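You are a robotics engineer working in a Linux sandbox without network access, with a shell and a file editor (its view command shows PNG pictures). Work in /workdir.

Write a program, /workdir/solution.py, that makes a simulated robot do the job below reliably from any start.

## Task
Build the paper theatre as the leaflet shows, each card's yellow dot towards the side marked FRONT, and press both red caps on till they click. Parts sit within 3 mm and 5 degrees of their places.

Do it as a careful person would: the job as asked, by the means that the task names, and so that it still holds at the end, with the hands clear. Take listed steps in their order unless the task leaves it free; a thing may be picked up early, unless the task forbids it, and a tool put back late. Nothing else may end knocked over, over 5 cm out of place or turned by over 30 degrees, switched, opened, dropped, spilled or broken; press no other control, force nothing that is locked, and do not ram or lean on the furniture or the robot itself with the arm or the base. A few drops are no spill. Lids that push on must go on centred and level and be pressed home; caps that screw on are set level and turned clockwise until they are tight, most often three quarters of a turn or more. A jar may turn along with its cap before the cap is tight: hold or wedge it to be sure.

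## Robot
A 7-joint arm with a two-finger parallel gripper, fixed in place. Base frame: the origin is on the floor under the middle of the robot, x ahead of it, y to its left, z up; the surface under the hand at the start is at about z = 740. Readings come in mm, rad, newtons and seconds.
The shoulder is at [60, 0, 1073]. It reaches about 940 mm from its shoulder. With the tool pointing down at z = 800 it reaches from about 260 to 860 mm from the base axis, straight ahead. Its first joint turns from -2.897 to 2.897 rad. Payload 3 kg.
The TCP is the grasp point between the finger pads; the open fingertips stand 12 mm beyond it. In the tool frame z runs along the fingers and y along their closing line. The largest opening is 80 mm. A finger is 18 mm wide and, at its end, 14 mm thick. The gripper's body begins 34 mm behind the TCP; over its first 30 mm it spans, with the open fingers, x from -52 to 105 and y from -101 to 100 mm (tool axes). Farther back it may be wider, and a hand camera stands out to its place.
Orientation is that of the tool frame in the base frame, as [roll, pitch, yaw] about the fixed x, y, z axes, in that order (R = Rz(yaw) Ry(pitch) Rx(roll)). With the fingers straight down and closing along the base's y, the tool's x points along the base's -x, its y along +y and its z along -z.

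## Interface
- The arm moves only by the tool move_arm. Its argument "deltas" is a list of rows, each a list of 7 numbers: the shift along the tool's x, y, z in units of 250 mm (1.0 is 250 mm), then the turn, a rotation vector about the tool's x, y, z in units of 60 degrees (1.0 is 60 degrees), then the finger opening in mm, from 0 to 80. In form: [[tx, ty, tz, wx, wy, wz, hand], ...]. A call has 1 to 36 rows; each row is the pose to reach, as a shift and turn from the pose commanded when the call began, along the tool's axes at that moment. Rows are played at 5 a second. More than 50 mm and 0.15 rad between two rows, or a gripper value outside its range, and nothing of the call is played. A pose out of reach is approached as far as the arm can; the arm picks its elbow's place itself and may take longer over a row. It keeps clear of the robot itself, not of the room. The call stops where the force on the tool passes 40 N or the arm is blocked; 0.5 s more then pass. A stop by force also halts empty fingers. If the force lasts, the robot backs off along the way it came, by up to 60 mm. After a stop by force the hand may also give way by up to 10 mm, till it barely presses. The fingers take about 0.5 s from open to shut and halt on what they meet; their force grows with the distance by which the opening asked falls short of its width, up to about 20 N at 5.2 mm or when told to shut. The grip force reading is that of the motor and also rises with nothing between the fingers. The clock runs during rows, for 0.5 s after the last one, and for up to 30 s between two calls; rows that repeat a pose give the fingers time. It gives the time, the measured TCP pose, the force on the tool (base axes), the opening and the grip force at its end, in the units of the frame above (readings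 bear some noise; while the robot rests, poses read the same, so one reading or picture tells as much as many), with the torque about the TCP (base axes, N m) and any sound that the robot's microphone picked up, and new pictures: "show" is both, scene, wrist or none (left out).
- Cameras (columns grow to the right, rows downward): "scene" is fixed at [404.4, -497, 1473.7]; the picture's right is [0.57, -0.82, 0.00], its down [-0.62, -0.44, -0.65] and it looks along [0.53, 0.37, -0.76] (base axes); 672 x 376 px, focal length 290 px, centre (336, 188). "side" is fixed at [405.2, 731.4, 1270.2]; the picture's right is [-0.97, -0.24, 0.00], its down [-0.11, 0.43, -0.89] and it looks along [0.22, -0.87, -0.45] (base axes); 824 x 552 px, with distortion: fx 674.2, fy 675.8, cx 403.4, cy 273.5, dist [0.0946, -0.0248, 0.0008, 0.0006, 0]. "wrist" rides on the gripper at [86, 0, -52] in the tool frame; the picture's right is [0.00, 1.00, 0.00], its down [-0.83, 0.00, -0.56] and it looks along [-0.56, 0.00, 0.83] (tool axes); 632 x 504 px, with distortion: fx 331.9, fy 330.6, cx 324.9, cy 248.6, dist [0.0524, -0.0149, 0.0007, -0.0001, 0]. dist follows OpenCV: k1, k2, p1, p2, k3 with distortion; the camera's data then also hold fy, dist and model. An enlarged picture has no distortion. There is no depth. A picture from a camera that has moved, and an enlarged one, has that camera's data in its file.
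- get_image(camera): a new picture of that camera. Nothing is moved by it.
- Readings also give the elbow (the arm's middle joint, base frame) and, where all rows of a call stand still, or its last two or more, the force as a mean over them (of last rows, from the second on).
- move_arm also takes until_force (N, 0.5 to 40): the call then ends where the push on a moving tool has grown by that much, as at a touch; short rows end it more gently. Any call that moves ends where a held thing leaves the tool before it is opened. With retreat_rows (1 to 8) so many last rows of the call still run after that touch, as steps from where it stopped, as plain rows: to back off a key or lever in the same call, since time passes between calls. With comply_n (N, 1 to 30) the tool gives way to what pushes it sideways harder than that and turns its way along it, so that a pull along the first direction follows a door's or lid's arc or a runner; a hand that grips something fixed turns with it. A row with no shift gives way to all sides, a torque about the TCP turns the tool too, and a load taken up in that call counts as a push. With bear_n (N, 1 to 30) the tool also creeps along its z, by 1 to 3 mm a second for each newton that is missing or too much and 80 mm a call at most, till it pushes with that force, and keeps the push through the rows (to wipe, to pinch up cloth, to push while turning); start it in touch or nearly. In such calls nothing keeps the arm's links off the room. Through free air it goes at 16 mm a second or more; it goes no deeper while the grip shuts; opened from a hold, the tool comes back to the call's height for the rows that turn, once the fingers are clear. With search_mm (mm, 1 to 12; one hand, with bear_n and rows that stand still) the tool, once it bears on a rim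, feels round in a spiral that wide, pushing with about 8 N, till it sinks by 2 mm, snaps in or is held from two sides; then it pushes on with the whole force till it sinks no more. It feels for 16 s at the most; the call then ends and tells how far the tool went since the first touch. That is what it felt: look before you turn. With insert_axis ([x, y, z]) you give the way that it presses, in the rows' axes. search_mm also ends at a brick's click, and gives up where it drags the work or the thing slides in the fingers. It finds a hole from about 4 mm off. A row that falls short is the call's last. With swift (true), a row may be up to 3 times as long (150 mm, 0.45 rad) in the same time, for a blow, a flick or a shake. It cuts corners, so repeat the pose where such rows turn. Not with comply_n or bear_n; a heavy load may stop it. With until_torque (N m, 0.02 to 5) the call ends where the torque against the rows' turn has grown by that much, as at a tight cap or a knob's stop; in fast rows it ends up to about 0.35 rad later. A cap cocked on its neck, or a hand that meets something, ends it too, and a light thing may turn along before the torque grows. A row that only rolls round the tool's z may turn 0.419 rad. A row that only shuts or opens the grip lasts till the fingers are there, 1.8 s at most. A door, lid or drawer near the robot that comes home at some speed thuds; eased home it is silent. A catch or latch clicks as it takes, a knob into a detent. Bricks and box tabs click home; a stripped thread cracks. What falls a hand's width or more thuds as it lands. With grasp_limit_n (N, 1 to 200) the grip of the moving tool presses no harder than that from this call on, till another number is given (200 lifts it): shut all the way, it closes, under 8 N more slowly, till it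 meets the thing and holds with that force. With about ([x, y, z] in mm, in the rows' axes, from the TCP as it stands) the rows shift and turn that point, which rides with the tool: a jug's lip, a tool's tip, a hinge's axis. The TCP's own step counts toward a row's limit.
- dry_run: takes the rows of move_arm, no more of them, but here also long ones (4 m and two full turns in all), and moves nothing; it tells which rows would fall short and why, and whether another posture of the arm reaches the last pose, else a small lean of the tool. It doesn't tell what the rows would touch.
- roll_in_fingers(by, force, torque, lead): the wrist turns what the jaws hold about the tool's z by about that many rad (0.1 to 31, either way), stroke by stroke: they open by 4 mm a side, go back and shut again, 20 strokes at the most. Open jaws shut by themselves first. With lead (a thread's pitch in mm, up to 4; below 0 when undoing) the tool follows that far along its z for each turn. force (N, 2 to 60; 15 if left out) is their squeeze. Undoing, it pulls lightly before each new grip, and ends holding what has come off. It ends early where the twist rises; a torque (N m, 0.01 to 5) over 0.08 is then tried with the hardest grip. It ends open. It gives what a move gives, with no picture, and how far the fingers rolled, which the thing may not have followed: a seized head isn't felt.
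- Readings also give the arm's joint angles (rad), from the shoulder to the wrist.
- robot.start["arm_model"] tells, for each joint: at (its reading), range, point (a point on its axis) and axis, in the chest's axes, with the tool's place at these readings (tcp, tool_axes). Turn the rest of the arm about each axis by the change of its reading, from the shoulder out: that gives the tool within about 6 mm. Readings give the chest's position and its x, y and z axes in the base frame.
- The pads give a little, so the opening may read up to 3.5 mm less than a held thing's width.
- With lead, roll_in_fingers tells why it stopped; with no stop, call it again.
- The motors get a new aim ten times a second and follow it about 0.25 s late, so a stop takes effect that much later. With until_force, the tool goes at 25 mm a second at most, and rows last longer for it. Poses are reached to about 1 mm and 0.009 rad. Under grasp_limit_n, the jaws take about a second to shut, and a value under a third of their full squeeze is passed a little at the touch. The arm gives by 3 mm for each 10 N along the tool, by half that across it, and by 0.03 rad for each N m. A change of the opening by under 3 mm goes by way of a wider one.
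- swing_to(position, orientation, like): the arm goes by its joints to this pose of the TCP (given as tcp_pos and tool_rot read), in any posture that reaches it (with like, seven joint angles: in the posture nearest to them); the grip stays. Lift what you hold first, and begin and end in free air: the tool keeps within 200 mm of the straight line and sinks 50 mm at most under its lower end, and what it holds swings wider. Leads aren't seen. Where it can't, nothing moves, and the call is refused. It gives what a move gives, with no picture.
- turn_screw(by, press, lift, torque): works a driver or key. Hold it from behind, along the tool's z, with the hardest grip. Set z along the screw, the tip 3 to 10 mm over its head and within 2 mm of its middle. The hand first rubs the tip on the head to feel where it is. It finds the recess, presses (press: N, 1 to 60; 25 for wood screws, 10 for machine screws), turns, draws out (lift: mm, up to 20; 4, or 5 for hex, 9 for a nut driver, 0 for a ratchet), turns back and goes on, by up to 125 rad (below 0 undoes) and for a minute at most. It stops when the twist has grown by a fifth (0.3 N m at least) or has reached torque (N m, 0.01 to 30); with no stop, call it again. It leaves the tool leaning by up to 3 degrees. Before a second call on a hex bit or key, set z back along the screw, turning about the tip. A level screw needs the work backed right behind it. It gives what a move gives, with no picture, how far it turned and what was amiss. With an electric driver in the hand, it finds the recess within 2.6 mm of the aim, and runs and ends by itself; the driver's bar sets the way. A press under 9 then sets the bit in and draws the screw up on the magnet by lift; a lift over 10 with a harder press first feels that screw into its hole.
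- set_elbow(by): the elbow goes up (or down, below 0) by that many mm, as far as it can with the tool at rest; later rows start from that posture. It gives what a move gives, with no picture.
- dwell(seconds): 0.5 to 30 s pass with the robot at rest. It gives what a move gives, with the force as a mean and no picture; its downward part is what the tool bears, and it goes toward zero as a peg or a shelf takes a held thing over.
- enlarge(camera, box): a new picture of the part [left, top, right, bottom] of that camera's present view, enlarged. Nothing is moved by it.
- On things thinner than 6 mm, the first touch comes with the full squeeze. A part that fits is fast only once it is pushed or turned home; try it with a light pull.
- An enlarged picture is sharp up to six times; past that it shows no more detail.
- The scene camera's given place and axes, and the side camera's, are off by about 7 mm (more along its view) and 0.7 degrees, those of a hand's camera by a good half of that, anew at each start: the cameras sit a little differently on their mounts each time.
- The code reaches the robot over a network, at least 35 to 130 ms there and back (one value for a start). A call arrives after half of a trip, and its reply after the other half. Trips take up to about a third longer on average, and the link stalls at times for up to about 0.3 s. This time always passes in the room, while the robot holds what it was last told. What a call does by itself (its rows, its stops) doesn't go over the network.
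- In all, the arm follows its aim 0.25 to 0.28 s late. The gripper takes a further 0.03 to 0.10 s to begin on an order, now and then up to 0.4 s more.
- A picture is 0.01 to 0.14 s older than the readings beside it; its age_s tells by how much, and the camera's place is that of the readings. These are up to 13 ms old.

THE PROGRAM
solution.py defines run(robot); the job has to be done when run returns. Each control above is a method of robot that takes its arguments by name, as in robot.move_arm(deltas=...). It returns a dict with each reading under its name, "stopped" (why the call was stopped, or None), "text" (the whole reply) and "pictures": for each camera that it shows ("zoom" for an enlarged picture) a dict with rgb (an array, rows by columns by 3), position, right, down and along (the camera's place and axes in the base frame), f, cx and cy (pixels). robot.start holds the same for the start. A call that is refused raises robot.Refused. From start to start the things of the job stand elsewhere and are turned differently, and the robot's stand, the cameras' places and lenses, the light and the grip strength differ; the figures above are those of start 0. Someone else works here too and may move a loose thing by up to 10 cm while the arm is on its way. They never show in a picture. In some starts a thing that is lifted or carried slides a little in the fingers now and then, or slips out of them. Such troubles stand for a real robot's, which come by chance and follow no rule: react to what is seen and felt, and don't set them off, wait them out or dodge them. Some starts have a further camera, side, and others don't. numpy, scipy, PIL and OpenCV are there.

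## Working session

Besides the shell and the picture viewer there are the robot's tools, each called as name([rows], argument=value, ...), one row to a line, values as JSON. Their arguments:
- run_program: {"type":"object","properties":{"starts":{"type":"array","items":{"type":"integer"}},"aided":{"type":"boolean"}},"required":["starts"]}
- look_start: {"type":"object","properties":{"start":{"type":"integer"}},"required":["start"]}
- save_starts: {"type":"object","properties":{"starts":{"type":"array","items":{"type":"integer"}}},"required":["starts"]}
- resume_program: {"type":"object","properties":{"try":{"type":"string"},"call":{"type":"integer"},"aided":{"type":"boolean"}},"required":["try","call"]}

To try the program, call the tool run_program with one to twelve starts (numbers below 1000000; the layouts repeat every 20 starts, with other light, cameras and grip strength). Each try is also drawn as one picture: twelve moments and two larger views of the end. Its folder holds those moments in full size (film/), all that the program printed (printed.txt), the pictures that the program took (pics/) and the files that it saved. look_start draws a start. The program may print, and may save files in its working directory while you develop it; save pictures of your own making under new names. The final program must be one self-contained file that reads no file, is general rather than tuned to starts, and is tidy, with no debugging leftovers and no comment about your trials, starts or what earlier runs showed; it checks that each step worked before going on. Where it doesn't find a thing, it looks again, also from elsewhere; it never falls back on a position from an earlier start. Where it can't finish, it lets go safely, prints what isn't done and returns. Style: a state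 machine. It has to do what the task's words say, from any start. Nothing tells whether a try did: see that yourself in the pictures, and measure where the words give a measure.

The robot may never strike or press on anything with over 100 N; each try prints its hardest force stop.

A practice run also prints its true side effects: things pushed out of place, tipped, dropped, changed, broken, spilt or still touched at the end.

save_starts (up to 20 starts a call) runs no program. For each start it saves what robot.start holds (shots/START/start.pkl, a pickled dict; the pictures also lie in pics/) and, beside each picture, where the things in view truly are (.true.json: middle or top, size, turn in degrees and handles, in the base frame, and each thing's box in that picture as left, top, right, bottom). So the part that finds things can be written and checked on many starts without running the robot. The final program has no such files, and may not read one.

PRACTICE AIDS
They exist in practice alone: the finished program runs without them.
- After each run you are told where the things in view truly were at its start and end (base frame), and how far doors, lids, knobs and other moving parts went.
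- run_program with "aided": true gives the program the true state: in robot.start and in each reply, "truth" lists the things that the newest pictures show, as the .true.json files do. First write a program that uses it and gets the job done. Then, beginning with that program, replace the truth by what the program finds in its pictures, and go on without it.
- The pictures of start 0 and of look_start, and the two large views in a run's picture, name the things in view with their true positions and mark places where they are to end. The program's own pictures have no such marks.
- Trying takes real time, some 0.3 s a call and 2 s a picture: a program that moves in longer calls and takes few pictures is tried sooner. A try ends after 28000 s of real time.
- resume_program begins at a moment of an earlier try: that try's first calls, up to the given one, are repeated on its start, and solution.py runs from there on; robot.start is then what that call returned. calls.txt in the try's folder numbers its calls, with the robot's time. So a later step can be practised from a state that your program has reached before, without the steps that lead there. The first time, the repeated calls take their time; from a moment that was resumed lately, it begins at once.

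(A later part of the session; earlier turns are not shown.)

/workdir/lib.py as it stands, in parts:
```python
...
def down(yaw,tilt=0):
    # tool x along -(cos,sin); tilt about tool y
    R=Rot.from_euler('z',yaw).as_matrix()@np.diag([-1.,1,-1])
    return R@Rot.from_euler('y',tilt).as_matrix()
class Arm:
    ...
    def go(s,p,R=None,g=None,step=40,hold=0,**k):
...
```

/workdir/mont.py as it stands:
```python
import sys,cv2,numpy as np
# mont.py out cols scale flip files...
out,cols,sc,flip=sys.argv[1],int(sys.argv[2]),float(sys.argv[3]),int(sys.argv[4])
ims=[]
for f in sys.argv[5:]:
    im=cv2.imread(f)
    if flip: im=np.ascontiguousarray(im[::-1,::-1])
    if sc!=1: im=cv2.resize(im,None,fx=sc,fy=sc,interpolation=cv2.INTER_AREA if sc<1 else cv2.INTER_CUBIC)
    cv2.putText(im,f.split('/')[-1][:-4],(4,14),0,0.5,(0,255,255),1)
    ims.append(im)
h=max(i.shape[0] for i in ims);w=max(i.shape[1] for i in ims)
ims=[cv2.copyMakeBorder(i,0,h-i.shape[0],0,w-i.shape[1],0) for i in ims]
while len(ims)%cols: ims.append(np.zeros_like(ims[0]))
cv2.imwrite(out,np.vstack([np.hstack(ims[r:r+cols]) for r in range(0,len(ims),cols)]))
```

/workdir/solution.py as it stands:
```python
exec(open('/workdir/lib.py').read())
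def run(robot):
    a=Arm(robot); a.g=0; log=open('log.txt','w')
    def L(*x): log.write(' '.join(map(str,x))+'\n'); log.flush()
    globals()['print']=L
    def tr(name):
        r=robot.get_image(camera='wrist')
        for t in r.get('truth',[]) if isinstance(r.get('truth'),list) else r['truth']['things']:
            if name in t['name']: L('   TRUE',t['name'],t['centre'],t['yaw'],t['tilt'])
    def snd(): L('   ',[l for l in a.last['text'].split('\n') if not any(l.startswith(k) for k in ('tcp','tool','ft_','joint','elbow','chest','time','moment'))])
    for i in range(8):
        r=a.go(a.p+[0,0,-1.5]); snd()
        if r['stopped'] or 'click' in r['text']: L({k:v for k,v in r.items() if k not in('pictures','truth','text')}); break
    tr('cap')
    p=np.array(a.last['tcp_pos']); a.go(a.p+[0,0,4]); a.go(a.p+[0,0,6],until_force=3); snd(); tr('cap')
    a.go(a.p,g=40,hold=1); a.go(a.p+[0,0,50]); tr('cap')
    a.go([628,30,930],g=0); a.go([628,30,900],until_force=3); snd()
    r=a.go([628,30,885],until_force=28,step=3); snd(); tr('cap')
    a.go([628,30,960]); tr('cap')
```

```bash
cd /workdir; cat runs/007*/log.txt | cut -c1-400
```

```text
go [628.4 -91.9 887.3] -> [628.4, -92.0, 888.6] [-3.14, 0.004, 3.138] [-0.6, 0.7, 7.5] None
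    ['finger_gap: 17.5', 'grip_force: 20.1']
go [628.4 -91.9 885.8] -> [629.0, -92.1, 887.4] [-3.14, 0.002, 3.138] [-2.0, 1.3, 9.1] None
    ['finger_gap: 17.6', 'grip_force: 20.3', 'heard: snap']
go [628.4 -91.9 884.3] -> [629.0, -92.0, 887.4] [-3.14, 0.005, 3.138] [-0.8, -0.2, 11.4] None
    ['finger_gap: 17.6', 'grip_force: 19.9']
go [628.4 -91.9 882.8] -> [629.0, -92.1, 887.4] [-3.14, 0.005, 3.138] [-0.6, -0.9, 14.1] None
    ['finger_gap: 17.6', 'grip_force: 19.9']
go [628.4 -91.9 881.3] -> [629.1, -92.1, 887.3] [-3.14, 0.007, 3.139] [-2.9, -0.1, 18.1] None
    ['finger_gap: 17.6', 'grip_force: 20.1']
go [628.4 -91.9 879.8] -> [629.2, -92.1, 887.3] [3.142, 0.007, 3.14] [-6.3, 1.6, 19.2] None
    ['finger_gap: 17.6', 'grip_force: 19.8']
go [628.4 -91.9 878.3] -> [629.3, -92.1, 887.3] [-3.14, 0.009, 3.139] [-5.5, 1.3, 23.7] None
    ['finger_gap: 17.6', 'grip_force: 20.0']
go [628.4 -91.9 876.8] -> [629.5, -92.2, 887.2] [3.142, 0.009, 3.139] [-8.9, 1.6, 28.9] None
    ['finger_gap: 17.6', 'grip_force: 20.5']
   TRUE pin cap [628.0, -92.0, 885.0] 90.0 0
   TRUE pin cap [628.0, 30.0, 887.0] 90.0 0
go [628.4 -91.9 880.8] -> [629.5, -92.2, 887.2] [-3.14, 0.009, 3.139] [-4.0, 0.6, 19.6] None
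go [628.4 -91.9 886.8] -> [629.3, -92.2, 887.4] [-3.14, 0.007, 3.14] [3.5, 1.2, 0.1] stopped in row 1: the force on the tool changed by as much as was asked; the commanded pose now lies on the row's line, as far along as the tool got
    ['finger_gap: 17.6', 'grip_force: 19.7', "stopped in row 1: the force on the tool changed by as much as was asked; the commanded pose now lies on the row's line, as far along as the tool got"]
   TRUE pin cap [628.0, -92.0, 886.0] 90.0 0
   TRUE pin cap [628.0, 30.0, 887.0] 90.0 0
go [629.3 -92.2 887.4] -> [627.9, -91.7, 887.4] [-3.138, 0.002, 3.14] [-0.5, -0.3, -0.4] None
go [629.3 -92.2 937.4] -> [627.6, -91.8, 938.3] [-3.138, 0.004, 3.14] [0.2, -0.4, 0.8] None
   TRUE pin cap [628.0, -92.0, 886.0] 90.0 0
   TRUE pin cap [628.0, 30.0, 887.0] 90.0 0
go [628.  30. 930.] -> [627.5, 31.4, 929.8] [-3.136, 0.004, 3.14] [-0.1, 1.0, 0.4] None
go [628.  30. 900.] -> [627.2, 31.2, 909.1] [-3.138, 0.004, 3.14] [-0.8, -0.1, 0.1] stopped in row 1: the force on the tool changed by as much as was asked; the commanded pose now lies on the row's line, as far along as the tool got
    ['finger_gap: 0.2', 'grip_force: 13.4', "stopped in row 1: the force on the tool changed by as much as was asked; the commanded pose now lies on the row's line, as far along as the tool got"]
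go [628.  30. 885.] -> [627.5, 31.3, 909.1] [-3.14, 0.005, 3.14] [-1.2, -0.3, 3.8] stopped in row 7: the force on the tool changed by as much as was asked; the commanded pose now lies on the row's line, as far along as the tool got
    ['finger_gap: 0.2', 'grip_force: 13.6', "stopped in row 7: the force on the tool changed by as much as was asked; the commanded pose now lies on the row's line, as far along as the tool got"]
   TRUE pin cap [628.0, -92.0, 886.0] 90.0 0
   TRUE pin cap [628.0, 30.0, 887.0] 90.0 0
go [628.  30. 960.] -> [628.8, 31.1, 961.1] [-3.14, 0.007, 3.139] [-0.1, -0.1, -0.3] None
   TRUE pin cap [628.0, -92.0, 886.0] 90.0 0
   TRUE pin cap [628.0, 30.0, 887.0] 90.0 0
```

```bash
cd /workdir; grep -n -B1 "heard" runs/006_start0/log.txt | cut -c1-300; grep -n "== cap" runs/006_start0/log.txt; sed -n '/== cap/,$p' runs/006_start0/log.txt | sed -n 26,36p | cut -c1-200; cat runs/007_start0/calls.txt | tail -12
```

```text
219:== cap
254:== cap
go [628.5  31.4 892.4] -> [628.7, 30.0, 891.8] [3.134, -0.002, 3.14] [0.6, 0.2, 1.2] None
    ['time_s: 218.4', 'moment: [-0.04, -0.02, 0.03]', 'finger_gap: 17.4', 'grip_force: 20.6']
go [628.5  31.4 890.9] -> [628.9, 30.0, 891.6] [3.134, 0.0, 3.14] [-0.7, 0.2, 3.0] None
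    ['time_s: 219.2', 'moment: [-0.05, 0.0, 0.0]', 'finger_gap: 17.4', 'grip_force: 19.4']
go [628.5  31.4 889.4] -> [628.9, 30.2, 891.5] [3.135, 0.002, 3.14] [-0.2, -2.6, 6.6] None
    ['time_s: 220.0', 'moment: [-0.05, 0.04, 0.0]', 'finger_gap: 17.4', 'grip_force: 19.5']
go [628.5  31.4 889.4] -> [628.8, 30.1, 891.7] [3.135, -0.002, 3.14] [0.4, -0.2, -1.0] None
go [628.5  31.4 949.4] -> [629.0, 31.2, 948.5] [3.136, -0.002, 3.142] [-0.2, -0.1, 0.3] None
   TRUE pin cap [718.0, 204.0, 759.0] 90.0 0
   TRUE pin cap [628.0, 30.0, 887.0] 90.0 0
== cap
229 250.3 s move_arm
230 251.4 s move_arm
231 251.4 s get_image
232 252.6 s move_arm
233 253.6 s move_arm
234 253.7 s get_image
235 255.2 s move_arm
236 257.0 s move_arm
237 258.9 s move_arm
238 259.0 s get_image
239 259.9 s move_arm
240 260.1 s get_image
```

View /workdir/runs/007_start0/film.png

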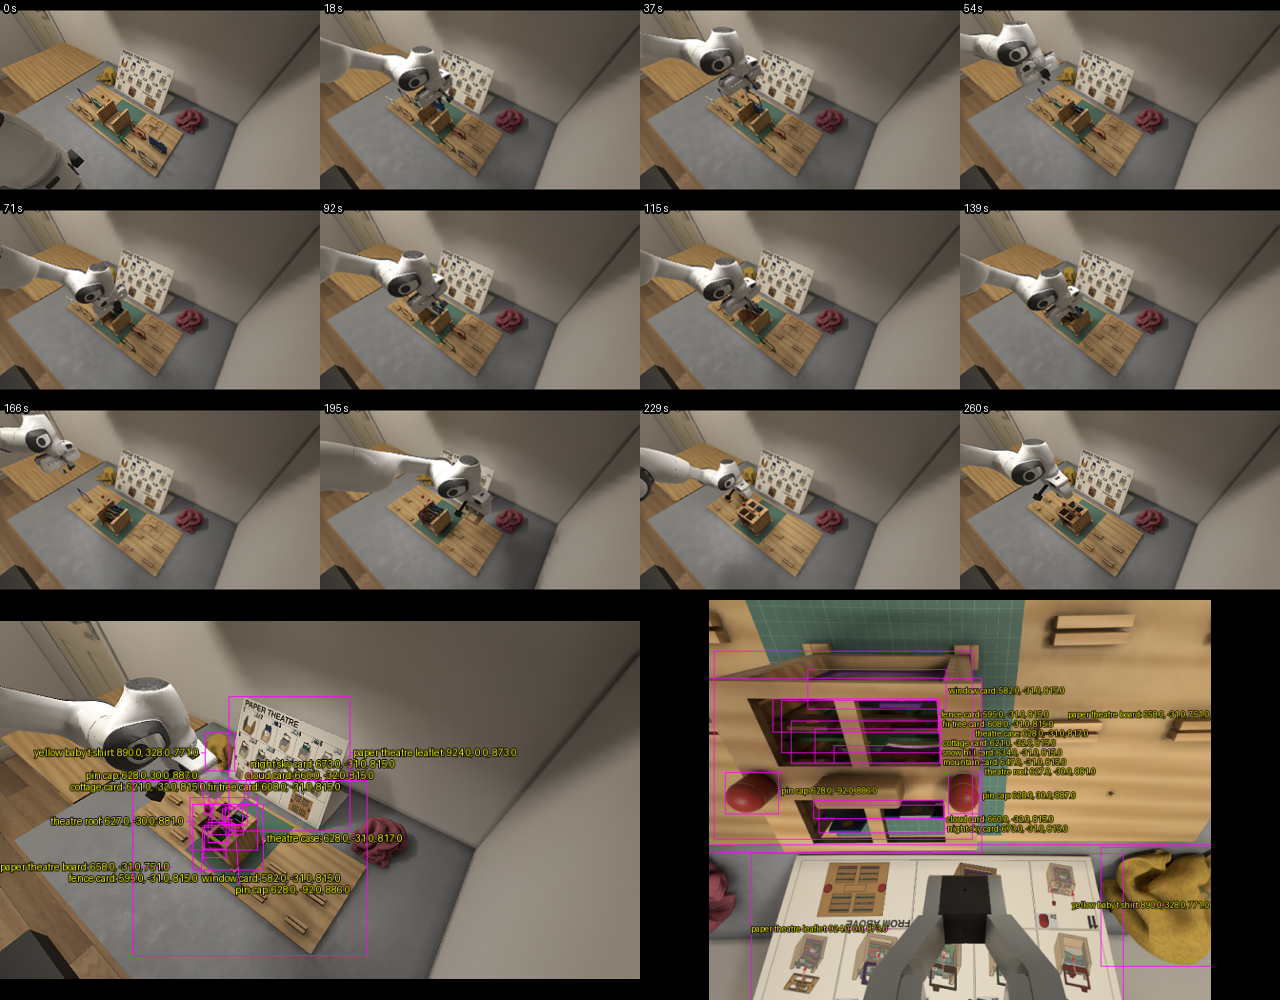

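```bash
cd /workdir; python3 - <<'E'
s=open('solution.py').read()
s=s[:s.index("    for i in range(8):")]
s+='''    a.go([628,30,945],g=0); a.go([628,30,900],until_force=3); snd()
    for i in range(9):
        r=a.go(a.p+[0,0,-1.5],hold=1); snd()
        if r['stopped'] or 'snap' in r['text']: break
    tr('cap'); a.go([628,30,930]); snd(); tr('cap')
    a.go([628,30,930],g=40); a.go([628,30,891],step=10); a.go(a.p,g=0,hold=2)
    for i in range(9):
        r=a.go(a.p+[0,0,-1.5],hold=1); snd()
        if r['stopped'] or 'snap' in r['text']: break
    tr('cap'); a.go([628,30,891]); a.go([628,30,893]); a.go([628,30,895]);tr('cap'); a.go([628,30,891],g=40); a.go([628,30,940]); tr('cap')
'''
open('solution.py','w').write(s)
E
```

```text
(no output)
```

resume_program(try="006_start0", call=222, aided=true)

```text
start 0: the program ran to its end; ended at 277 s after 34 calls; force stops 0; side effects: none; picture: runs/008_start0/film.png
truly, at the start (base frame, mm): window card middle [636.0, 270.0, 801.0], turned -90.0 degrees; fence card middle [553.0, 135.0, 801.0], turned -90.0 degrees; fir tree card middle [553.0, -195.0, 801.0], turned -90.0 degrees; cottage card middle [638.0, -195.0, 801.0], turned -90.0 degrees; snow hill card middle [553.0, 270.0, 801.0], turned -90.0 degrees; mountain card middle [638.0, 135.0, 801.0], turned -90.0 degrees; cloud card middle [553.0, -330.0, 801.0], turned -90.0 degrees; night sky card middle [638.0, -330.0, 801.0], turned -90.0 degrees; theatre roof middle [730.0, -230.0, 761.0], turned -90.0 degrees; pin cap middle [718.0, 205.0, 759.0], turned 90.0 degrees; pin cap middle [718.0, 140.0, 759.0], turned 90.0 degrees
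truly, at the end (base frame, mm): window card middle [582.0, -32.0, 815.0], turned -90.0 degrees; fence card middle [595.0, -32.0, 815.0], turned -90.0 degrees; fir tree card middle [608.0, -32.0, 815.0], turned -90.0 degrees; cottage card middle [621.0, -32.0, 815.0], turned -90.0 degrees; snow hill card middle [634.0, -31.0, 815.0], turned -90.0 degrees; mountain card middle [647.0, -31.0, 815.0], turned -90.0 degrees; cloud card middle [660.0, -32.0, 815.0], turned -90.0 degrees; night sky card middle [673.0, -31.0, 815.0], turned -90.0 degrees; theatre roof middle [627.0, -31.0, 881.0], turned -90.0 degrees; pin cap middle [628.0, -92.0, 887.0], turned 90.0 degrees; pin cap middle [628.0, 30.0, 887.0], turned 89.0 degrees; theatre case middle [627.0, -31.0, 817.0], turned -90.0 degrees; paper theatre board middle [658.0, -31.0, 751.0], turned -90.0 degrees; paper theatre leaflet middle [924.0, 0.0, 873.0], turned -91.0 degrees; yellow baby t-shirt middle [890.0, 328.0, 771.0], its own corners (two of the hem, then the upper outer ends) [[819.0, 298.0, 741.0], [882.0, 312.0, 742.0], [963.0, 277.0, 746.0], [851.0, 414.0, 741.0]], the middle of its top edge [964.0, 380.0, 749.0], 23% lying open
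```

```bash
cd /workdir; cat runs/008*/log.txt | cut -c1-150 | grep -v "^    \['mean.*grip_force: [0-9.]*'\]$"
```

```text
go [628.  30. 945.] -> [627.2, 30.8, 946.2] [-3.138, 0.0, 3.136] [-0.1, -0.1, 0.0] None
go [628.  30. 900.] -> [628.6, 30.0, 909.3] [-3.14, 0.0, 3.138] [0.1, -0.9, 0.8] stopped in row 2: the force on the tool changed by as much as was ask
    ['finger_gap: 0.1', 'grip_force: 13.7', "stopped in row 2: the force on the tool changed by as much as was asked; the commanded pose now lies on t
go [628.6  30.  907.8] -> [628.6, 30.0, 909.3] [-3.14, 0.0, 3.138] [-1.3, -0.2, 3.4] None
    ['finger_gap: 0.1', 'grip_force: 14.1']
go [628.6  30.  906.3] -> [628.6, 30.0, 909.3] [-3.14, 0.0, 3.138] [-0.6, 1.4, 4.3] None
    ['finger_gap: 0.1', 'grip_force: 13.2']
go [628.6  30.  904.8] -> [628.8, 29.8, 909.2] [3.141, 0.0, 3.14] [-4.4, 1.1, 7.7] None
    ['finger_gap: 0.1', 'grip_force: 13.5']
go [628.6  30.  903.3] -> [628.9, 29.7, 909.2] [3.142, 0.004, 3.138] [-1.5, 0.9, 11.8] None
    ['finger_gap: 0.1', 'grip_force: 14.2']
go [628.6  30.  901.8] -> [629.0, 29.5, 909.1] [3.142, 0.005, 3.138] [-3.3, 1.0, 15.6] None
    ['finger_gap: 0.1', 'grip_force: 14.3']
go [628.6  30.  900.3] -> [629.3, 29.5, 909.1] [3.142, 0.005, 3.138] [-3.0, -0.2, 18.7] None
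    ['finger_gap: 0.1', 'grip_force: 14.0']
go [628.6  30.  898.8] -> [629.8, 29.3, 909.2] [3.142, 0.005, 3.138] [-4.1, 0.7, 19.9] None
    ['finger_gap: 0.1', 'grip_force: 13.3']
go [628.6  30.  897.3] -> [630.3, 29.3, 909.2] [3.14, 0.007, 3.138] [-5.3, 0.3, 24.3] None
    ['finger_gap: 0.1', 'grip_force: 13.8']
go [628.6  30.  895.8] -> [630.4, 29.2, 909.0] [-3.141, 0.008, 3.138] [-2.7, -0.4, 25.0] None
    ['finger_gap: 0.1', 'grip_force: 13.7']
   TRUE pin cap [627.0, -92.0, 887.0] 90.0 0
   TRUE pin cap [628.0, 30.0, 887.0] 89.0 0
go [628.  30. 930.] -> [627.1, 29.7, 928.8] [-3.14, 0.0, 3.14] [-0.2, 1.2, 1.0] None
    ['finger_gap: 0.1', 'grip_force: 13.5']
   TRUE pin cap [627.0, -92.0, 887.0] 90.0 0
   TRUE pin cap [628.0, 30.0, 887.0] 89.0 0
go [628.  30. 930.] -> [627.3, 29.4, 930.1] [-3.14, 0.0, 3.138] [-1.3, -0.4, 0.6] None
go [628.  30. 891.] -> [627.7, 29.5, 892.0] [-3.14, 0.0, 3.138] [0.3, -0.6, 0.5] None
go [628.  30. 891.] -> [628.4, 30.1, 891.1] [-3.14, 0.0, 3.138] [0.0, 0.2, 0.0] None
go [628.   30.  889.5] -> [628.3, 30.1, 891.1] [-3.14, 0.002, 3.14] [1.0, 2.6, 2.2] None
    ['finger_gap: 17.3', 'grip_force: 20.0']
go [628.  30. 888.] -> [628.4, 30.0, 891.1] [3.141, 0.002, 3.14] [-1.4, 2.3, 5.4] None
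    ['finger_gap: 17.3', 'grip_force: 20.2']
go [628.   30.  886.5] -> [628.4, 30.0, 891.1] [3.141, 0.002, 3.14] [-2.7, 3.1, 8.5] None
    ['finger_gap: 17.3', 'grip_force: 20.6']
go [628.  30. 885.] -> [628.6, 30.0, 890.8] [-3.141, 0.003, 3.14] [-2.7, 2.2, 11.8] None
    ['finger_gap: 17.3', 'grip_force: 20.0']
go [628.   30.  883.5] -> [629.0, 30.1, 889.1] [-3.141, 0.003, 3.14] [-1.8, 3.1, 10.6] None
    ['finger_gap: 17.7', 'grip_force: 19.5']
go [628.  30. 882.] -> [629.0, 30.1, 888.6] [-3.141, 0.007, 3.14] [0.1, 2.5, 10.6] None
    ['finger_gap: 17.7', 'grip_force: 20.3']
go [628.   30.  880.5] -> [629.0, 30.1, 888.6] [-3.141, 0.007, 3.14] [-1.5, 2.2, 15.1] None
    ['finger_gap: 17.7', 'grip_force: 20.2']
go [628.  30. 879.] -> [629.1, 30.2, 888.5] [-3.141, 0.008, 3.14] [-3.4, 1.5, 20.0] None
    ['finger_gap: 17.7', 'grip_force: 20.7']
go [628.   30.  877.5] -> [629.1, 30.2, 888.5] [-3.141, 0.008, 3.14] [-4.0, 0.9, 21.0] None
    ['finger_gap: 17.7', 'grip_force: 20.4']
   TRUE pin cap [627.0, -92.0, 887.0] 90.0 0
   TRUE pin cap [628.0, 30.0, 887.0] 89.0 0
go [628.  30. 891.] -> [628.3, 29.4, 890.4] [-3.14, -0.002, 3.138] [0.7, 0.2, -0.5] None
go [628.  30. 893.] -> [628.6, 29.1, 892.7] [-3.14, 0.0, 3.14] [-0.9, 1.4, 0.1] None
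go [628.  30. 895.] -> [628.4, 29.1, 894.9] [-3.14, 0.0, 3.138] [0.9, 2.1, 0.3] None
   TRUE pin cap [628.0, -92.0, 887.0] 90.0 0
   TRUE pin cap [627.0, 29.0, 893.0] 89.0 0
go [628.  30. 891.] -> [627.5, 29.0, 890.8] [-3.14, 0.0, 3.138] [-0.8, -0.5, 0.8] None
go [628.  30. 940.] -> [626.7, 29.7, 938.7] [-3.14, 0.0, 3.138] [0.3, -0.5, -0.9] None
   TRUE pin cap [628.0, -92.0, 887.0] 90.0 0
   TRUE pin cap [628.0, 30.0, 887.0] 89.0 0
```

```bash
cd /workdir; python3 - <<'E'
s=open('solution.py').read()
s=s[:s.index("    a.go([628,30,945],g=0)")]
s=s.replace("def snd(): L(","def snd(): 'heard' in a.last['text'] and L(")
s+='''    def side():
        for y in (30,-92):
            R=down(0,np.radians(-35)); cam=np.array([628,y,880])-170*(R@np.array([-0.5605,0,0.8282]))
            a.go([a.p[0],a.p[1],990],g=80); a.go(cam-R@np.array([86,0,-52.])+[0,0,20],R)
            robot.enlarge(camera='wrist',box=[255,150,395,270])
        a.go([600,-30,990],down(0))
    side()
    for y,n in ((-92,8),(30,14)):
        a.go([628,y,945],g=0); a.go([628,y,900],until_force=3); snd()
        for i in range(n):
            r=a.go(a.p+[0,0,-1.5],hold=1); snd()
            if r['stopped'] or 'snap' in r['text']: break
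        tr('cap'); a.go([628,y,945]); snd(); tr('cap')
    side()
'''
open('solution.py','w').write(s)
E
```

```text
(no output)
```

resume_program(try="006_start0", call=222, aided=true)

```text
start 0: the program ran to its end; ended at 292 s after 43 calls; force stops 1, the hardest at 40 N; side effects: none; picture: runs/009_start0/film.png
truly, at the start (base frame, mm): window card middle [636.0, 270.0, 801.0], turned -90.0 degrees; fence card middle [553.0, 135.0, 801.0], turned -90.0 degrees; fir tree card middle [553.0, -195.0, 801.0], turned -90.0 degrees; cottage card middle [638.0, -195.0, 801.0], turned -90.0 degrees; snow hill card middle [553.0, 270.0, 801.0], turned -90.0 degrees; mountain card middle [638.0, 135.0, 801.0], turned -90.0 degrees; cloud card middle [553.0, -330.0, 801.0], turned -90.0 degrees; night sky card middle [638.0, -330.0, 801.0], turned -90.0 degrees; theatre roof middle [730.0, -230.0, 761.0], turned -90.0 degrees; pin cap middle [718.0, 205.0, 759.0], turned 90.0 degrees; pin cap middle [718.0, 140.0, 759.0], turned 90.0 degrees
truly, at the end (base frame, mm): window card middle [583.0, -31.0, 815.0], turned -90.0 degrees; fence card middle [596.0, -31.0, 815.0], turned -90.0 degrees; fir tree card middle [609.0, -31.0, 815.0], turned -90.0 degrees; cottage card middle [622.0, -32.0, 815.0], turned -90.0 degrees; snow hill card middle [635.0, -31.0, 815.0], turned -90.0 degrees; mountain card middle [648.0, -31.0, 815.0], turned -90.0 degrees; cloud card middle [661.0, -32.0, 815.0], turned -90.0 degrees; night sky card middle [674.0, -31.0, 815.0], turned -90.0 degrees; theatre roof middle [628.0, -30.0, 881.0], turned -90.0 degrees; pin cap middle [628.0, -92.0, 886.0], turned 90.0 degrees; pin cap middle [629.0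, 30.0, 887.0], turned 89.0 degrees; theatre case middle [628.0, -31.0, 817.0], turned -90.0 degrees; paper theatre board middle [658.0, -31.0, 751.0], turned -90.0 degrees; paper theatre leaflet middle [924.0, 0.0, 873.0], turned -91.0 degrees
```

```bash
cd /workdir; cat runs/009*/log.txt | cut -c1-130 | tail -n +6 | head -42; python3 mont.py pics/m.png 4 0.75 1 runs/009*/pics/*zoom.png
```

```text
go [628. -92. 945.] -> [629.5, -93.1, 945.8] [-3.138, -0.002, 3.138] [0.1, -0.5, 0.0] None
go [628. -92. 900.] -> [628.6, -93.1, 908.1] [-3.136, 0.0, 3.138] [-0.5, -0.3, -0.5] stopped in row 2: the force on the tool chang
    ['finger_gap: 0.0', 'grip_force: 11.6', 'heard: snap', "stopped in row 2: the force on the tool changed by as much as was aske
go [628.6 -93.1 906.6] -> [628.8, -93.0, 908.0] [-3.136, 0.002, 3.138] [-0.6, 1.2, 2.0] None
go [628.6 -93.1 905.1] -> [628.9, -93.0, 908.0] [-3.138, 0.002, 3.138] [-1.5, 0.9, 4.3] None
go [628.6 -93.1 903.6] -> [629.0, -93.0, 907.9] [-3.138, 0.002, 3.138] [-2.5, 1.2, 10.7] None
go [628.6 -93.1 902.1] -> [628.9, -93.1, 907.9] [-3.138, 0.003, 3.138] [0.3, 2.9, 11.7] None
go [628.6 -93.1 900.6] -> [629.1, -93.2, 907.8] [-3.138, 0.003, 3.136] [-4.7, 1.6, 16.8] None
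go [628.6 -93.1 899.1] -> [629.0, -93.4, 907.8] [-3.14, 0.005, 3.138] [-3.0, 3.7, 18.9] None
go [628.6 -93.1 897.6] -> [629.0, -93.1, 907.8] [-3.138, 0.005, 3.136] [-4.3, 1.7, 21.7] None
go [628.6 -93.1 896.1] -> [629.2, -93.2, 907.8] [-3.14, 0.003, 3.136] [-6.4, 3.8, 27.1] None
   TRUE pin cap [628.0, -92.0, 885.0] 90.0 0
   TRUE pin cap [628.0, 30.0, 887.0] 90.0 0
go [628. -92. 945.] -> [627.4, -92.8, 946.6] [-3.136, 0.002, 3.138] [0.4, -0.5, 0.2] None
   TRUE pin cap [628.0, -92.0, 886.0] 90.0 0
   TRUE pin cap [628.0, 30.0, 887.0] 90.0 0
go [628.  30. 945.] -> [626.9, 30.2, 947.4] [-3.138, 0.0, -3.14] [-0.1, 0.7, 1.0] None
go [628.  30. 900.] -> [627.3, 30.0, 909.3] [-3.138, 0.0, -3.14] [-0.3, -0.5, 2.0] stopped in row 2: the force on the tool changed
go [627.3  30.  907.8] -> [627.5, 29.9, 909.3] [-3.138, 0.002, -3.138] [-1.0, -0.3, 5.3] None
go [627.3  30.  906.3] -> [627.6, 29.7, 909.2] [-3.138, 0.002, -3.138] [-3.3, -0.2, 10.0] None
go [627.3  30.  904.8] -> [627.8, 29.6, 909.2] [-3.138, 0.003, -3.138] [-4.2, 0.5, 12.7] None
go [627.3  30.  903.3] -> [627.8, 29.5, 909.1] [-3.14, 0.003, -3.138] [-4.4, 1.5, 14.9] None
go [627.3  30.  901.8] -> [628.1, 29.4, 909.0] [-3.14, 0.003, -3.138] [-5.3, 1.7, 19.8] None
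go [627.3  30.  900.3] -> [628.3, 29.5, 909.0] [-3.138, 0.005, -3.14] [-5.8, 0.3, 24.2] None
go [627.3  30.  898.8] -> [628.3, 29.5, 909.0] [-3.14, 0.007, -3.14] [-4.0, 0.9, 25.7] None
go [627.3  30.  897.3] -> [628.7, 29.4, 909.2] [-3.14, 0.007, -3.138] [-6.2, 1.7, 29.6] None
go [627.3  30.  895.8] -> [629.0, 29.4, 909.1] [-3.14, 0.009, -3.138] [-5.2, 0.8, 33.2] None
go [627.3  30.  894.3] -> [629.1, 29.4, 909.0] [-3.14, 0.009, -3.138] [-6.1, 1.8, 35.4] None
go [627.3  30.  892.8] -> [629.6, 29.7, 909.1] [-3.14, 0.011, -3.138] [-0.8, 0.5, 3.6] stopped in row 2: the force on the tool pas
   TRUE pin cap [628.0, -92.0, 886.0] 90.0 0
   TRUE pin cap [629.0, 30.0, 887.0] 89.0 0
go [628.  30. 945.] -> [628.1, 28.9, 944.1] [3.141, 0.014, -3.138] [0.3, 0.3, -0.3] None
   TRUE pin cap [628.0, -92.0, 886.0] 90.0 0
   TRUE pin cap [629.0, 30.0, 887.0] 89.0 0
go [628.  30. 990.] -> [627.3, 26.7, 988.8] [3.141, 0.014, -3.14] [0.3, 1.1, -0.1] None
go [569.5  30.  967.4] -> [569.9, 30.0, 965.9] [-3.141, 0.613, 3.136] [0.0, -0.4, 0.0] None
go [569.5  30.  990. ] -> [569.6, 29.8, 989.2] [-3.141, 0.613, 3.136] [0.9, 0.6, -0.1] None
go [569.5 -92.  967.4] -> [569.6, -90.6, 966.4] [-3.14, 0.613, -3.141] [0.3, -0.1, -0.4] None
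go [600. -30. 990.] -> [599.8, -29.9, 989.2] [-3.14, -0.007, 3.14] [0.1, 0.5, -1.5] None
```

View /workdir/pics/m.png

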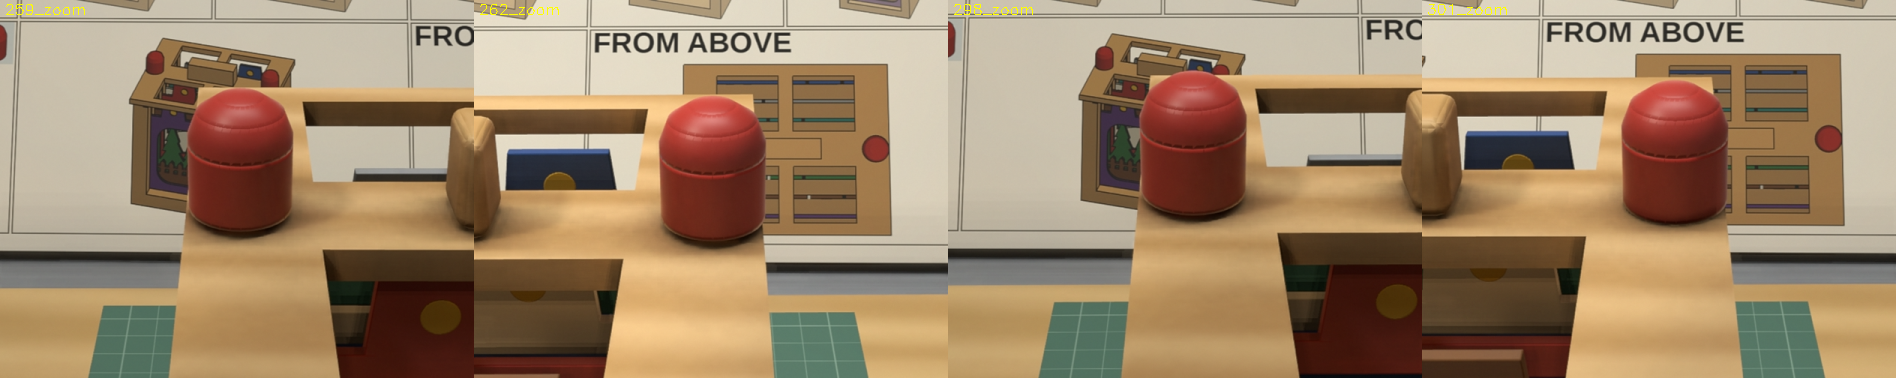

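```bash
cd /workdir; grep -n get_image runs/006_start0/calls.txt | tail -7 | tr '\n' ';'; python3 - <<'E'
s=open('solution.py').read()
s=s[:s.index("    def side():")]
s+='''    C=np.array([628,-31,749.]); a.g=70
    for cy,pv in ((139,-61),(204,61)):
        L('== cap'); a.go([a.p[0],a.p[1],960]); a.go([718,cy,960],down(0),g=40); a.go([718,cy,830])
        a.go([718,cy,749+16],step=20); a.go(a.p,g=0,hold=2); snd(); a.go([718,cy,940]); a.go(C+[0,pv,190]); a.go(C+[0,pv,159]); snd()
        for i in range(2): a.go(a.p+np.r_[(C+[0,pv,0]-a.last['tcp_pos'])[:2],0])
        tr('cap')
        a.go(C+[0,pv,135],until_force=4,step=5); snd()
        for i in range(10):
            r=a.go(a.p+[0,0,-1.5]); snd()
            if r['stopped'] or 'snap' in r['text'] or r['ft_force'][2]>11: break
        tr('cap'); a.go(a.p+[0,0,4]); a.go(a.p,g=40,hold=1); a.go(a.p+[0,0,60]); tr('cap')
        a.go([628,pv-31,945],g=0); a.go([628,pv-31,900],until_force=3); snd()
        a.go(a.p+[0,0,-9],step=3); snd(); a.go(a.p+[0,0,50]); tr('cap')
'''
open('solution.py','w').write(s)
E
```

```text
176:176 202.0 s get_image;180:180 205.9 s get_image;186:186 212.5 s get_image;199:199 222.6 s get_image;203:203 228.0 s get_image;209:209 235.5 s get_image;222:222 245.9 s get_image;
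```

resume_program(try="006_start0", call=176, aided=true)

```text
start 0: the program ran to its end; ended at 256 s after 52 calls; force stops 0; side effects: none; picture: runs/010_start0/film.png
truly, at the start (base frame, mm): window card middle [636.0, 270.0, 801.0], turned -90.0 degrees; fence card middle [553.0, 135.0, 801.0], turned -90.0 degrees; fir tree card middle [553.0, -195.0, 801.0], turned -90.0 degrees; cottage card middle [638.0, -195.0, 801.0], turned -90.0 degrees; snow hill card middle [553.0, 270.0, 801.0], turned -90.0 degrees; mountain card middle [638.0, 135.0, 801.0], turned -90.0 degrees; cloud card middle [553.0, -330.0, 801.0], turned -90.0 degrees; night sky card middle [638.0, -330.0, 801.0], turned -90.0 degrees; theatre roof middle [730.0, -230.0, 761.0], turned -90.0 degrees; pin cap middle [718.0, 205.0, 759.0], turned 90.0 degrees; pin cap middle [718.0, 140.0, 759.0], turned 90.0 degrees
truly, at the end (base frame, mm): window card middle [582.0, -31.0, 815.0], turned -90.0 degrees; fence card middle [595.0, -31.0, 815.0], turned -90.0 degrees; fir tree card middle [608.0, -31.0, 815.0], turned -90.0 degrees; cottage card middle [621.0, -31.0, 815.0], turned -90.0 degrees; snow hill card middle [634.0, -30.0, 815.0], turned -90.0 degrees; mountain card middle [647.0, -30.0, 815.0], turned -90.0 degrees; cloud card middle [660.0, -31.0, 815.0], turned -90.0 degrees; night sky card middle [673.0, -31.0, 815.0], turned -90.0 degrees; theatre roof middle [627.0, -30.0, 881.0], turned -90.0 degrees; pin cap middle [627.0, 30.0, 886.0], turned 90.0 degrees; pin cap middle [627.0, -92.0, 886.0], turned 91.0 degrees; theatre case middle [627.0, -31.0, 817.0], turned -90.0 degrees; paper theatre board middle [658.0, -31.0, 751.0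], turned -90.0 degrees; paper theatre leaflet middle [924.0, 0.0, 873.0], turned -91.0 degrees; yellow baby t-shirt middle [890.0, 328.0, 771.0], its own corners (two of the hem, then the upper outer ends) [[819.0, 298.0, 741.0], [882.0, 312.0, 742.0], [963.0, 277.0, 746.0], [851.0, 414.0, 741.0]], the middle of its top edge [964.0, 380.0, 749.0], 23% lying open
```

```bash
cd /workdir; cat runs/010*/log.txt | cut -c1-110 | grep -v -E "^go.*\[-?[01]\.., -?[01]\.., -?[01]\..\] None"
```

```text
== cap
go [718. 139. 765.] -> [718.4, 137.2, 766.5] [3.133, 0.0, 3.138] [-0.6, 2.7, 0.1] None
   TRUE pin cap [718.0, 204.0, 759.0] 90.0 0
   TRUE pin cap [628.0, -93.0, 900.0] 90.0 3
go [628. -92. 884.] -> [627.7, -92.1, 893.3] [3.138, 0.0, 3.138] [0.5, 0.5, 0.5] stopped in row 5: the force o
go [627.7 -92.1 891.8] -> [627.6, -92.1, 893.2] [3.14, 0.002, 3.138] [-0.2, 1.0, 2.1] None
go [627.7 -92.1 890.3] -> [627.7, -92.1, 893.0] [3.14, 0.002, 3.138] [-1.0, -0.2, 7.0] None
go [627.7 -92.1 888.8] -> [627.9, -92.6, 891.8] [3.14, 0.002, 3.138] [-1.7, 0.5, 6.5] None
    ['finger_gap: 17.6', 'grip_force: 19.9', 'heard: snap']
   TRUE pin cap [718.0, 204.0, 759.0] 90.0 0
   TRUE pin cap [627.0, -92.0, 886.0] 90.0 0
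go [627.7 -92.1 892.8] -> [627.7, -92.5, 891.8] [3.138, 0.002, 3.138] [0.3, -0.3, -2.4] None
   TRUE pin cap [718.0, 204.0, 759.0] 90.0 0
   TRUE pin cap [627.0, -92.0, 886.0] 90.0 0
go [628. -92. 900.] -> [628.6, -93.1, 908.1] [3.138, 0.0, 3.138] [-0.4, -0.6, 1.9] stopped in row 2: the force
go [628.6 -93.1 899.1] -> [628.6, -93.1, 908.0] [3.138, 0.007, 3.136] [-5.6, 0.0, 17.5] None
   TRUE pin cap [718.0, 204.0, 759.0] 90.0 0
   TRUE pin cap [627.0, -92.0, 886.0] 91.0 0
== cap
   TRUE pin cap [627.0, 30.0, 902.0] 90.0 0
   TRUE pin cap [627.0, -92.0, 886.0] 91.0 0
go [628.  30. 884.] -> [628.4, 29.9, 891.3] [3.142, 0.0, -3.14] [1.4, -0.2, -0.8] stopped in row 5: the force 
    ['finger_gap: 17.1', 'grip_force: 19.5', 'heard: snap', "stopped in row 5: the force on the tool changed b
go [628.4  29.9 888.3] -> [628.2, 30.0, 891.3] [3.142, 0.002, -3.14] [1.2, -2.6, 3.7] None
go [628.4  29.9 886.8] -> [628.3, 30.0, 891.3] [3.14, 0.002, -3.14] [0.0, -2.9, 8.3] None
go [628.4  29.9 885.3] -> [628.4, 30.0, 890.8] [3.141, 0.004, -3.14] [-3.1, -2.5, 10.9] None
go [628.4  29.9 883.8] -> [628.8, 30.0, 889.7] [3.14, 0.002, -3.14] [-3.0, -1.5, 11.6] None
   TRUE pin cap [627.0, 30.0, 886.0] 90.0 0
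   TRUE pin cap [627.0, -92.0, 886.0] 91.0 0
go [628.4  29.9 887.8] -> [628.8, 30.0, 889.7] [3.141, 0.002, -3.14] [0.5, -1.8, 3.8] None
   TRUE pin cap [627.0, 30.0, 886.0] 90.0 0
   TRUE pin cap [627.0, -92.0, 886.0] 91.0 0
go [628.  30. 900.] -> [628.2, 30.3, 908.0] [-3.141, 0.0, -3.14] [0.2, 0.0, 0.5] stopped in row 2: the force o
go [628.2  30.3 899. ] -> [628.4, 30.4, 907.8] [3.14, 0.007, -3.14] [-4.5, -0.3, 20.1] None
   TRUE pin cap [627.0, 30.0, 886.0] 90.0 0
   TRUE pin cap [627.0, -92.0, 886.0] 91.0 0
```

```bash
cd /workdir; sed -i 's/for cy,pv in ((139,-61),(204,61))/for cy,pv in ((139,61),(204,-61))/' solution.py
```

```text
(no output)
```

resume_program(try="006_start0", call=176, aided=true)

```text
start 0: the program ran to its end; ended at 255 s after 51 calls; force stops 0; side effects: none; picture: runs/011_start0/film.png
truly, at the start (base frame, mm): window card middle [636.0, 270.0, 801.0], turned -90.0 degrees; fence card middle [553.0, 135.0, 801.0], turned -90.0 degrees; fir tree card middle [553.0, -195.0, 801.0], turned -90.0 degrees; cottage card middle [638.0, -195.0, 801.0], turned -90.0 degrees; snow hill card middle [553.0, 270.0, 801.0], turned -90.0 degrees; mountain card middle [638.0, 135.0, 801.0], turned -90.0 degrees; cloud card middle [553.0, -330.0, 801.0], turned -90.0 degrees; night sky card middle [638.0, -330.0, 801.0], turned -90.0 degrees; theatre roof middle [730.0, -230.0, 761.0], turned -90.0 degrees; pin cap middle [718.0, 205.0, 759.0], turned 90.0 degrees; pin cap middle [718.0, 140.0, 759.0], turned 90.0 degrees
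truly, at the end (base frame, mm): window card middle [582.0, -32.0, 815.0], turned -90.0 degrees; fence card middle [595.0, -32.0, 815.0], turned -90.0 degrees; fir tree card middle [608.0, -32.0, 815.0], turned -90.0 degrees; cottage card middle [621.0, -32.0, 815.0], turned -90.0 degrees; snow hill card middle [634.0, -31.0, 815.0], turned -90.0 degrees; mountain card middle [647.0, -31.0, 815.0], turned -90.0 degrees; cloud card middle [660.0, -32.0, 815.0], turned -90.0 degrees; night sky card middle [673.0, -31.0, 815.0], turned -90.0 degrees; theatre roof middle [628.0, -31.0, 881.0], turned -90.0 degrees; pin cap middle [628.0, -92.0, 886.0], turned 92.0 degrees; pin cap middle [628.0, 29.0, 886.0], turned 92.0 degrees; theatre case middle [628.0, -32.0, 817.0], turned -90.0 degrees; paper theatre board middle [658.0, -31.0, 751.0], turned -90.0 degrees; paper theatre leaflet middle [924.0, 0.0, 873.0], turned -91.0 degrees; pink long-sleeved baby top middle [887.0, -392.0, 766.0], its own corners (two of the hem, then the upper outer ends) [[820.0, -433.0, 744.0], [823.0, -362.0, 742.0], [877.0, -342.0, 774.0], [897.0, -349.0, 756.0]], the middle of its top edge [905.0, -344.0, 751.0], 17% lying open
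```

```bash
cd /workdir; cat runs/011*/log.txt | cut -c1-110 | grep -v -E "^go.*\[-?[01]\.., -?[01]\.., -?[01]\..\] None"
```

```text
== cap
   TRUE pin cap [718.0, 204.0, 759.0] 90.0 0
   TRUE pin cap [627.0, 30.0, 901.0] 91.0 2
go [628.  30. 884.] -> [627.9, 29.6, 893.0] [3.137, 0.0, 3.138] [-0.1, -0.7, 0.6] stopped in row 5: the force 
go [627.9  29.6 891.5] -> [627.6, 30.0, 892.9] [3.137, 0.0, 3.138] [0.3, 0.2, 2.7] None
go [627.9  29.6 890. ] -> [627.9, 30.0, 892.8] [3.137, 0.002, 3.138] [-0.7, -1.6, 5.9] None
go [627.9  29.6 888.5] -> [628.0, 29.5, 891.6] [3.138, 0.002, 3.138] [-1.8, -0.7, 7.7] None
    ['finger_gap: 17.5', 'grip_force: 19.6', 'heard: snap']
   TRUE pin cap [718.0, 204.0, 759.0] 90.0 0
   TRUE pin cap [628.0, 30.0, 886.0] 92.0 0
   TRUE pin cap [718.0, 204.0, 759.0] 90.0 0
   TRUE pin cap [628.0, 30.0, 886.0] 92.0 0
go [628.  30. 900.] -> [628.9, 29.5, 908.2] [3.137, 0.0, 3.138] [0.5, -0.1, 1.6] stopped in row 2: the force o
go [628.9  29.5 899.2] -> [629.1, 29.5, 908.1] [3.136, 0.003, 3.138] [-5.0, -0.7, 15.8] None
   TRUE pin cap [718.0, 204.0, 759.0] 90.0 0
   TRUE pin cap [628.0, 30.0, 886.0] 92.0 0
== cap
   TRUE pin cap [629.0, -92.0, 900.0] 90.0 2
   TRUE pin cap [628.0, 30.0, 886.0] 92.0 0
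go [628. -92. 884.] -> [627.7, -92.1, 892.0] [3.14, -0.004, 3.138] [-0.7, 0.7, -0.9] stopped in row 5: the for
    ['finger_gap: 17.2', 'grip_force: 19.9', 'heard: snap', "stopped in row 5: the force on the tool changed b
go [627.7 -92.1 889. ] -> [627.9, -92.2, 892.0] [3.14, -0.002, 3.138] [-1.5, -0.4, 4.1] None
go [627.7 -92.1 887.5] -> [628.1, -92.3, 891.8] [3.14, 0.0, 3.138] [-3.2, -0.1, 8.2] None
go [627.7 -92.1 886. ] -> [628.5, -92.1, 891.6] [3.142, 0.002, 3.138] [-4.9, 1.2, 11.3] None
   TRUE pin cap [628.0, -92.0, 886.0] 92.0 0
   TRUE pin cap [628.0, 29.0, 886.0] 92.0 0
   TRUE pin cap [628.0, -92.0, 886.0] 92.0 0
   TRUE pin cap [628.0, 29.0, 886.0] 92.0 0
go [628. -92. 900.] -> [628.3, -91.8, 908.0] [3.142, 0.0, 3.138] [-1.1, 0.2, 1.5] stopped in row 2: the force 
go [628.3 -91.8 899. ] -> [628.6, -91.8, 907.9] [3.14, 0.007, 3.14] [-5.1, 2.1, 17.5] None
   TRUE pin cap [628.0, -92.0, 886.0] 92.0 0
   TRUE pin cap [628.0, 29.0, 886.0] 92.0 0
```

```bash
cd /workdir
python3 - <<'E'
s=open('solution.py').read()
s=s[:s.index("    C=np.array([628,-31,749.]); a.g=70")]
s+='''    a.go([628,30,945],g=40); a.go([628,30,893],step=10); a.go(a.p,g=0,hold=2)
    a.go(a.p+[0,0,-5]); snd(); c=a.p.copy()
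    for k in range(9):
        r=a.go(c+[1.5*np.cos(k*np.pi/4),1.5*np.sin(k*np.pi/4),0]); snd()
        if 'snap' in r['text']: return
    tr('cap')
    for dz in (5,10,20):
        L('lift',dz); a.go([628,30,893+dz],step=5); tr('cap')
        r=a.go([628,30,886],step=4); snd()
        if 'snap' in r['text']: return
'''
open('solution.py','w').write(s)
E
```

```text
(no output)
```

resume_program(try="006_start0", call=222, aided=true)

```text
start 0: the program ran to its end; ended at 261 s after 17 calls; force stops 0; side effects: theatre cap is still touched; picture: runs/012_start0/film.png
truly, at the start (base frame, mm): window card middle [636.0, 270.0, 801.0], turned -90.0 degrees; fence card middle [553.0, 135.0, 801.0], turned -90.0 degrees; fir tree card middle [553.0, -195.0, 801.0], turned -90.0 degrees; cottage card middle [638.0, -195.0, 801.0], turned -90.0 degrees; snow hill card middle [553.0, 270.0, 801.0], turned -90.0 degrees; mountain card middle [638.0, 135.0, 801.0], turned -90.0 degrees; cloud card middle [553.0, -330.0, 801.0], turned -90.0 degrees; night sky card middle [638.0, -330.0, 801.0], turned -90.0 degrees; theatre roof middle [730.0, -230.0, 761.0], turned -90.0 degrees; pin cap middle [718.0, 205.0, 759.0], turned 90.0 degrees; pin cap middle [718.0, 140.0, 759.0], turned 90.0 degrees
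truly, at the end (base frame, mm): window card middle [583.0, -31.0, 815.0], turned -90.0 degrees; fence card middle [596.0, -32.0, 815.0], turned -90.0 degrees; fir tree card middle [609.0, -32.0, 815.0], turned -90.0 degrees; cottage card middle [622.0, -32.0, 815.0], turned -90.0 degrees; snow hill card middle [635.0, -32.0, 815.0], turned -90.0 degrees; mountain card middle [648.0, -32.0, 815.0], turned -90.0 degrees; cloud card middle [661.0, -32.0, 815.0], turned -90.0 degrees; night sky card middle [674.0, -32.0, 815.0], turned -90.0 degrees; theatre roof middle [628.0, -32.0, 881.0], turned -90.0 degrees; pin cap middle [628.0, -92.0, 887.0], turned 90.0 degrees; pin cap middle [629.0, 29.0, 886.0], turned 88.0 degrees; theatre case middle [628.0, -31.0, 817.0], turned -90.0 degrees; paper theatre board middle [658.0, -31.0, 751.0], turned -90.0 degrees; paper theatre leaflet middle [924.0, 0.0, 873.0], turned -91.0 degrees; yellow baby t-shirt middle [890.0, 328.0, 771.0], its own corners (two of the hem, then the upper outer ends) [[819.0, 298.0, 741.0], [882.0, 312.0, 742.0], [963.0, 277.0, 746.0], [851.0, 414.0, 741.0]], the middle of its top edge [964.0, 380.0, 749.0], 23% lying open
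```

```bash
cd /workdir; cat runs/012*/log.txt | cut -c1-110
```

```text
go [628.  30. 945.] -> [627.5, 30.5, 946.4] [-3.138, 0.0, 3.136] [-0.1, -0.4, 0.3] None
go [628.  30. 893.] -> [627.6, 28.7, 895.0] [-3.14, 0.0, 3.138] [-0.1, 0.4, -0.8] None
go [628.  30. 893.] -> [628.1, 29.0, 895.0] [3.141, 0.0, 3.138] [1.3, 2.9, 1.1] None
go [628.  30. 888.] -> [628.0, 29.4, 893.3] [-3.14, 0.002, 3.138] [-2.2, 0.8, 9.0] None
    ['finger_gap: 17.1', 'grip_force: 20.1', 'heard: snap']
go [629.5  30.  888. ] -> [628.9, 29.8, 893.4] [-3.14, 0.0, 3.138] [-5.4, 1.3, 8.5] None
go [629.1  31.1 888. ] -> [629.0, 29.7, 893.4] [-3.14, 0.0, 3.138] [-5.8, 2.4, 8.5] None
go [628.   31.5 888. ] -> [629.0, 29.7, 893.4] [-3.14, 0.003, 3.138] [-2.1, -0.4, 10.3] None
go [626.9  31.1 888. ] -> [629.0, 29.7, 893.3] [-3.14, 0.005, 3.138] [1.4, 1.2, 9.2] None
go [626.5  30.  888. ] -> [628.7, 29.7, 893.4] [-3.14, 0.005, 3.138] [3.6, 2.5, 6.4] None
go [626.9  28.9 888. ] -> [628.7, 29.6, 893.4] [-3.141, 0.003, 3.14] [-1.2, 4.7, 9.5] None
go [628.   28.5 888. ] -> [628.8, 29.5, 893.4] [-3.141, 0.003, -3.142] [-2.1, 6.7, 10.3] None
go [629.1  28.9 888. ] -> [629.1, 29.4, 893.4] [-3.141, 0.002, 3.14] [-4.6, 5.9, 10.0] None
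go [629.5  30.  888. ] -> [629.2, 29.4, 893.3] [-3.14, 0.002, 3.14] [-4.6, 3.6, 10.7] None
   TRUE pin cap [628.0, -92.0, 887.0] 90.0 0
   TRUE pin cap [629.0, 29.0, 886.0] 89.0 0
lift 5
go [628.  30. 898.] -> [628.6, 29.6, 899.5] [-3.14, 0.0, 3.138] [0.3, 0.1, -1.4] None
   TRUE pin cap [628.0, -92.0, 887.0] 90.0 0
   TRUE pin cap [628.0, 29.0, 891.0] 88.0 0
go [628.  30. 886.] -> [629.1, 29.3, 893.6] [3.142, 0.005, 3.14] [-2.9, 0.4, 13.6] None
    ['finger_gap: 17.1', 'grip_force: 19.8', 'heard: snap']
```

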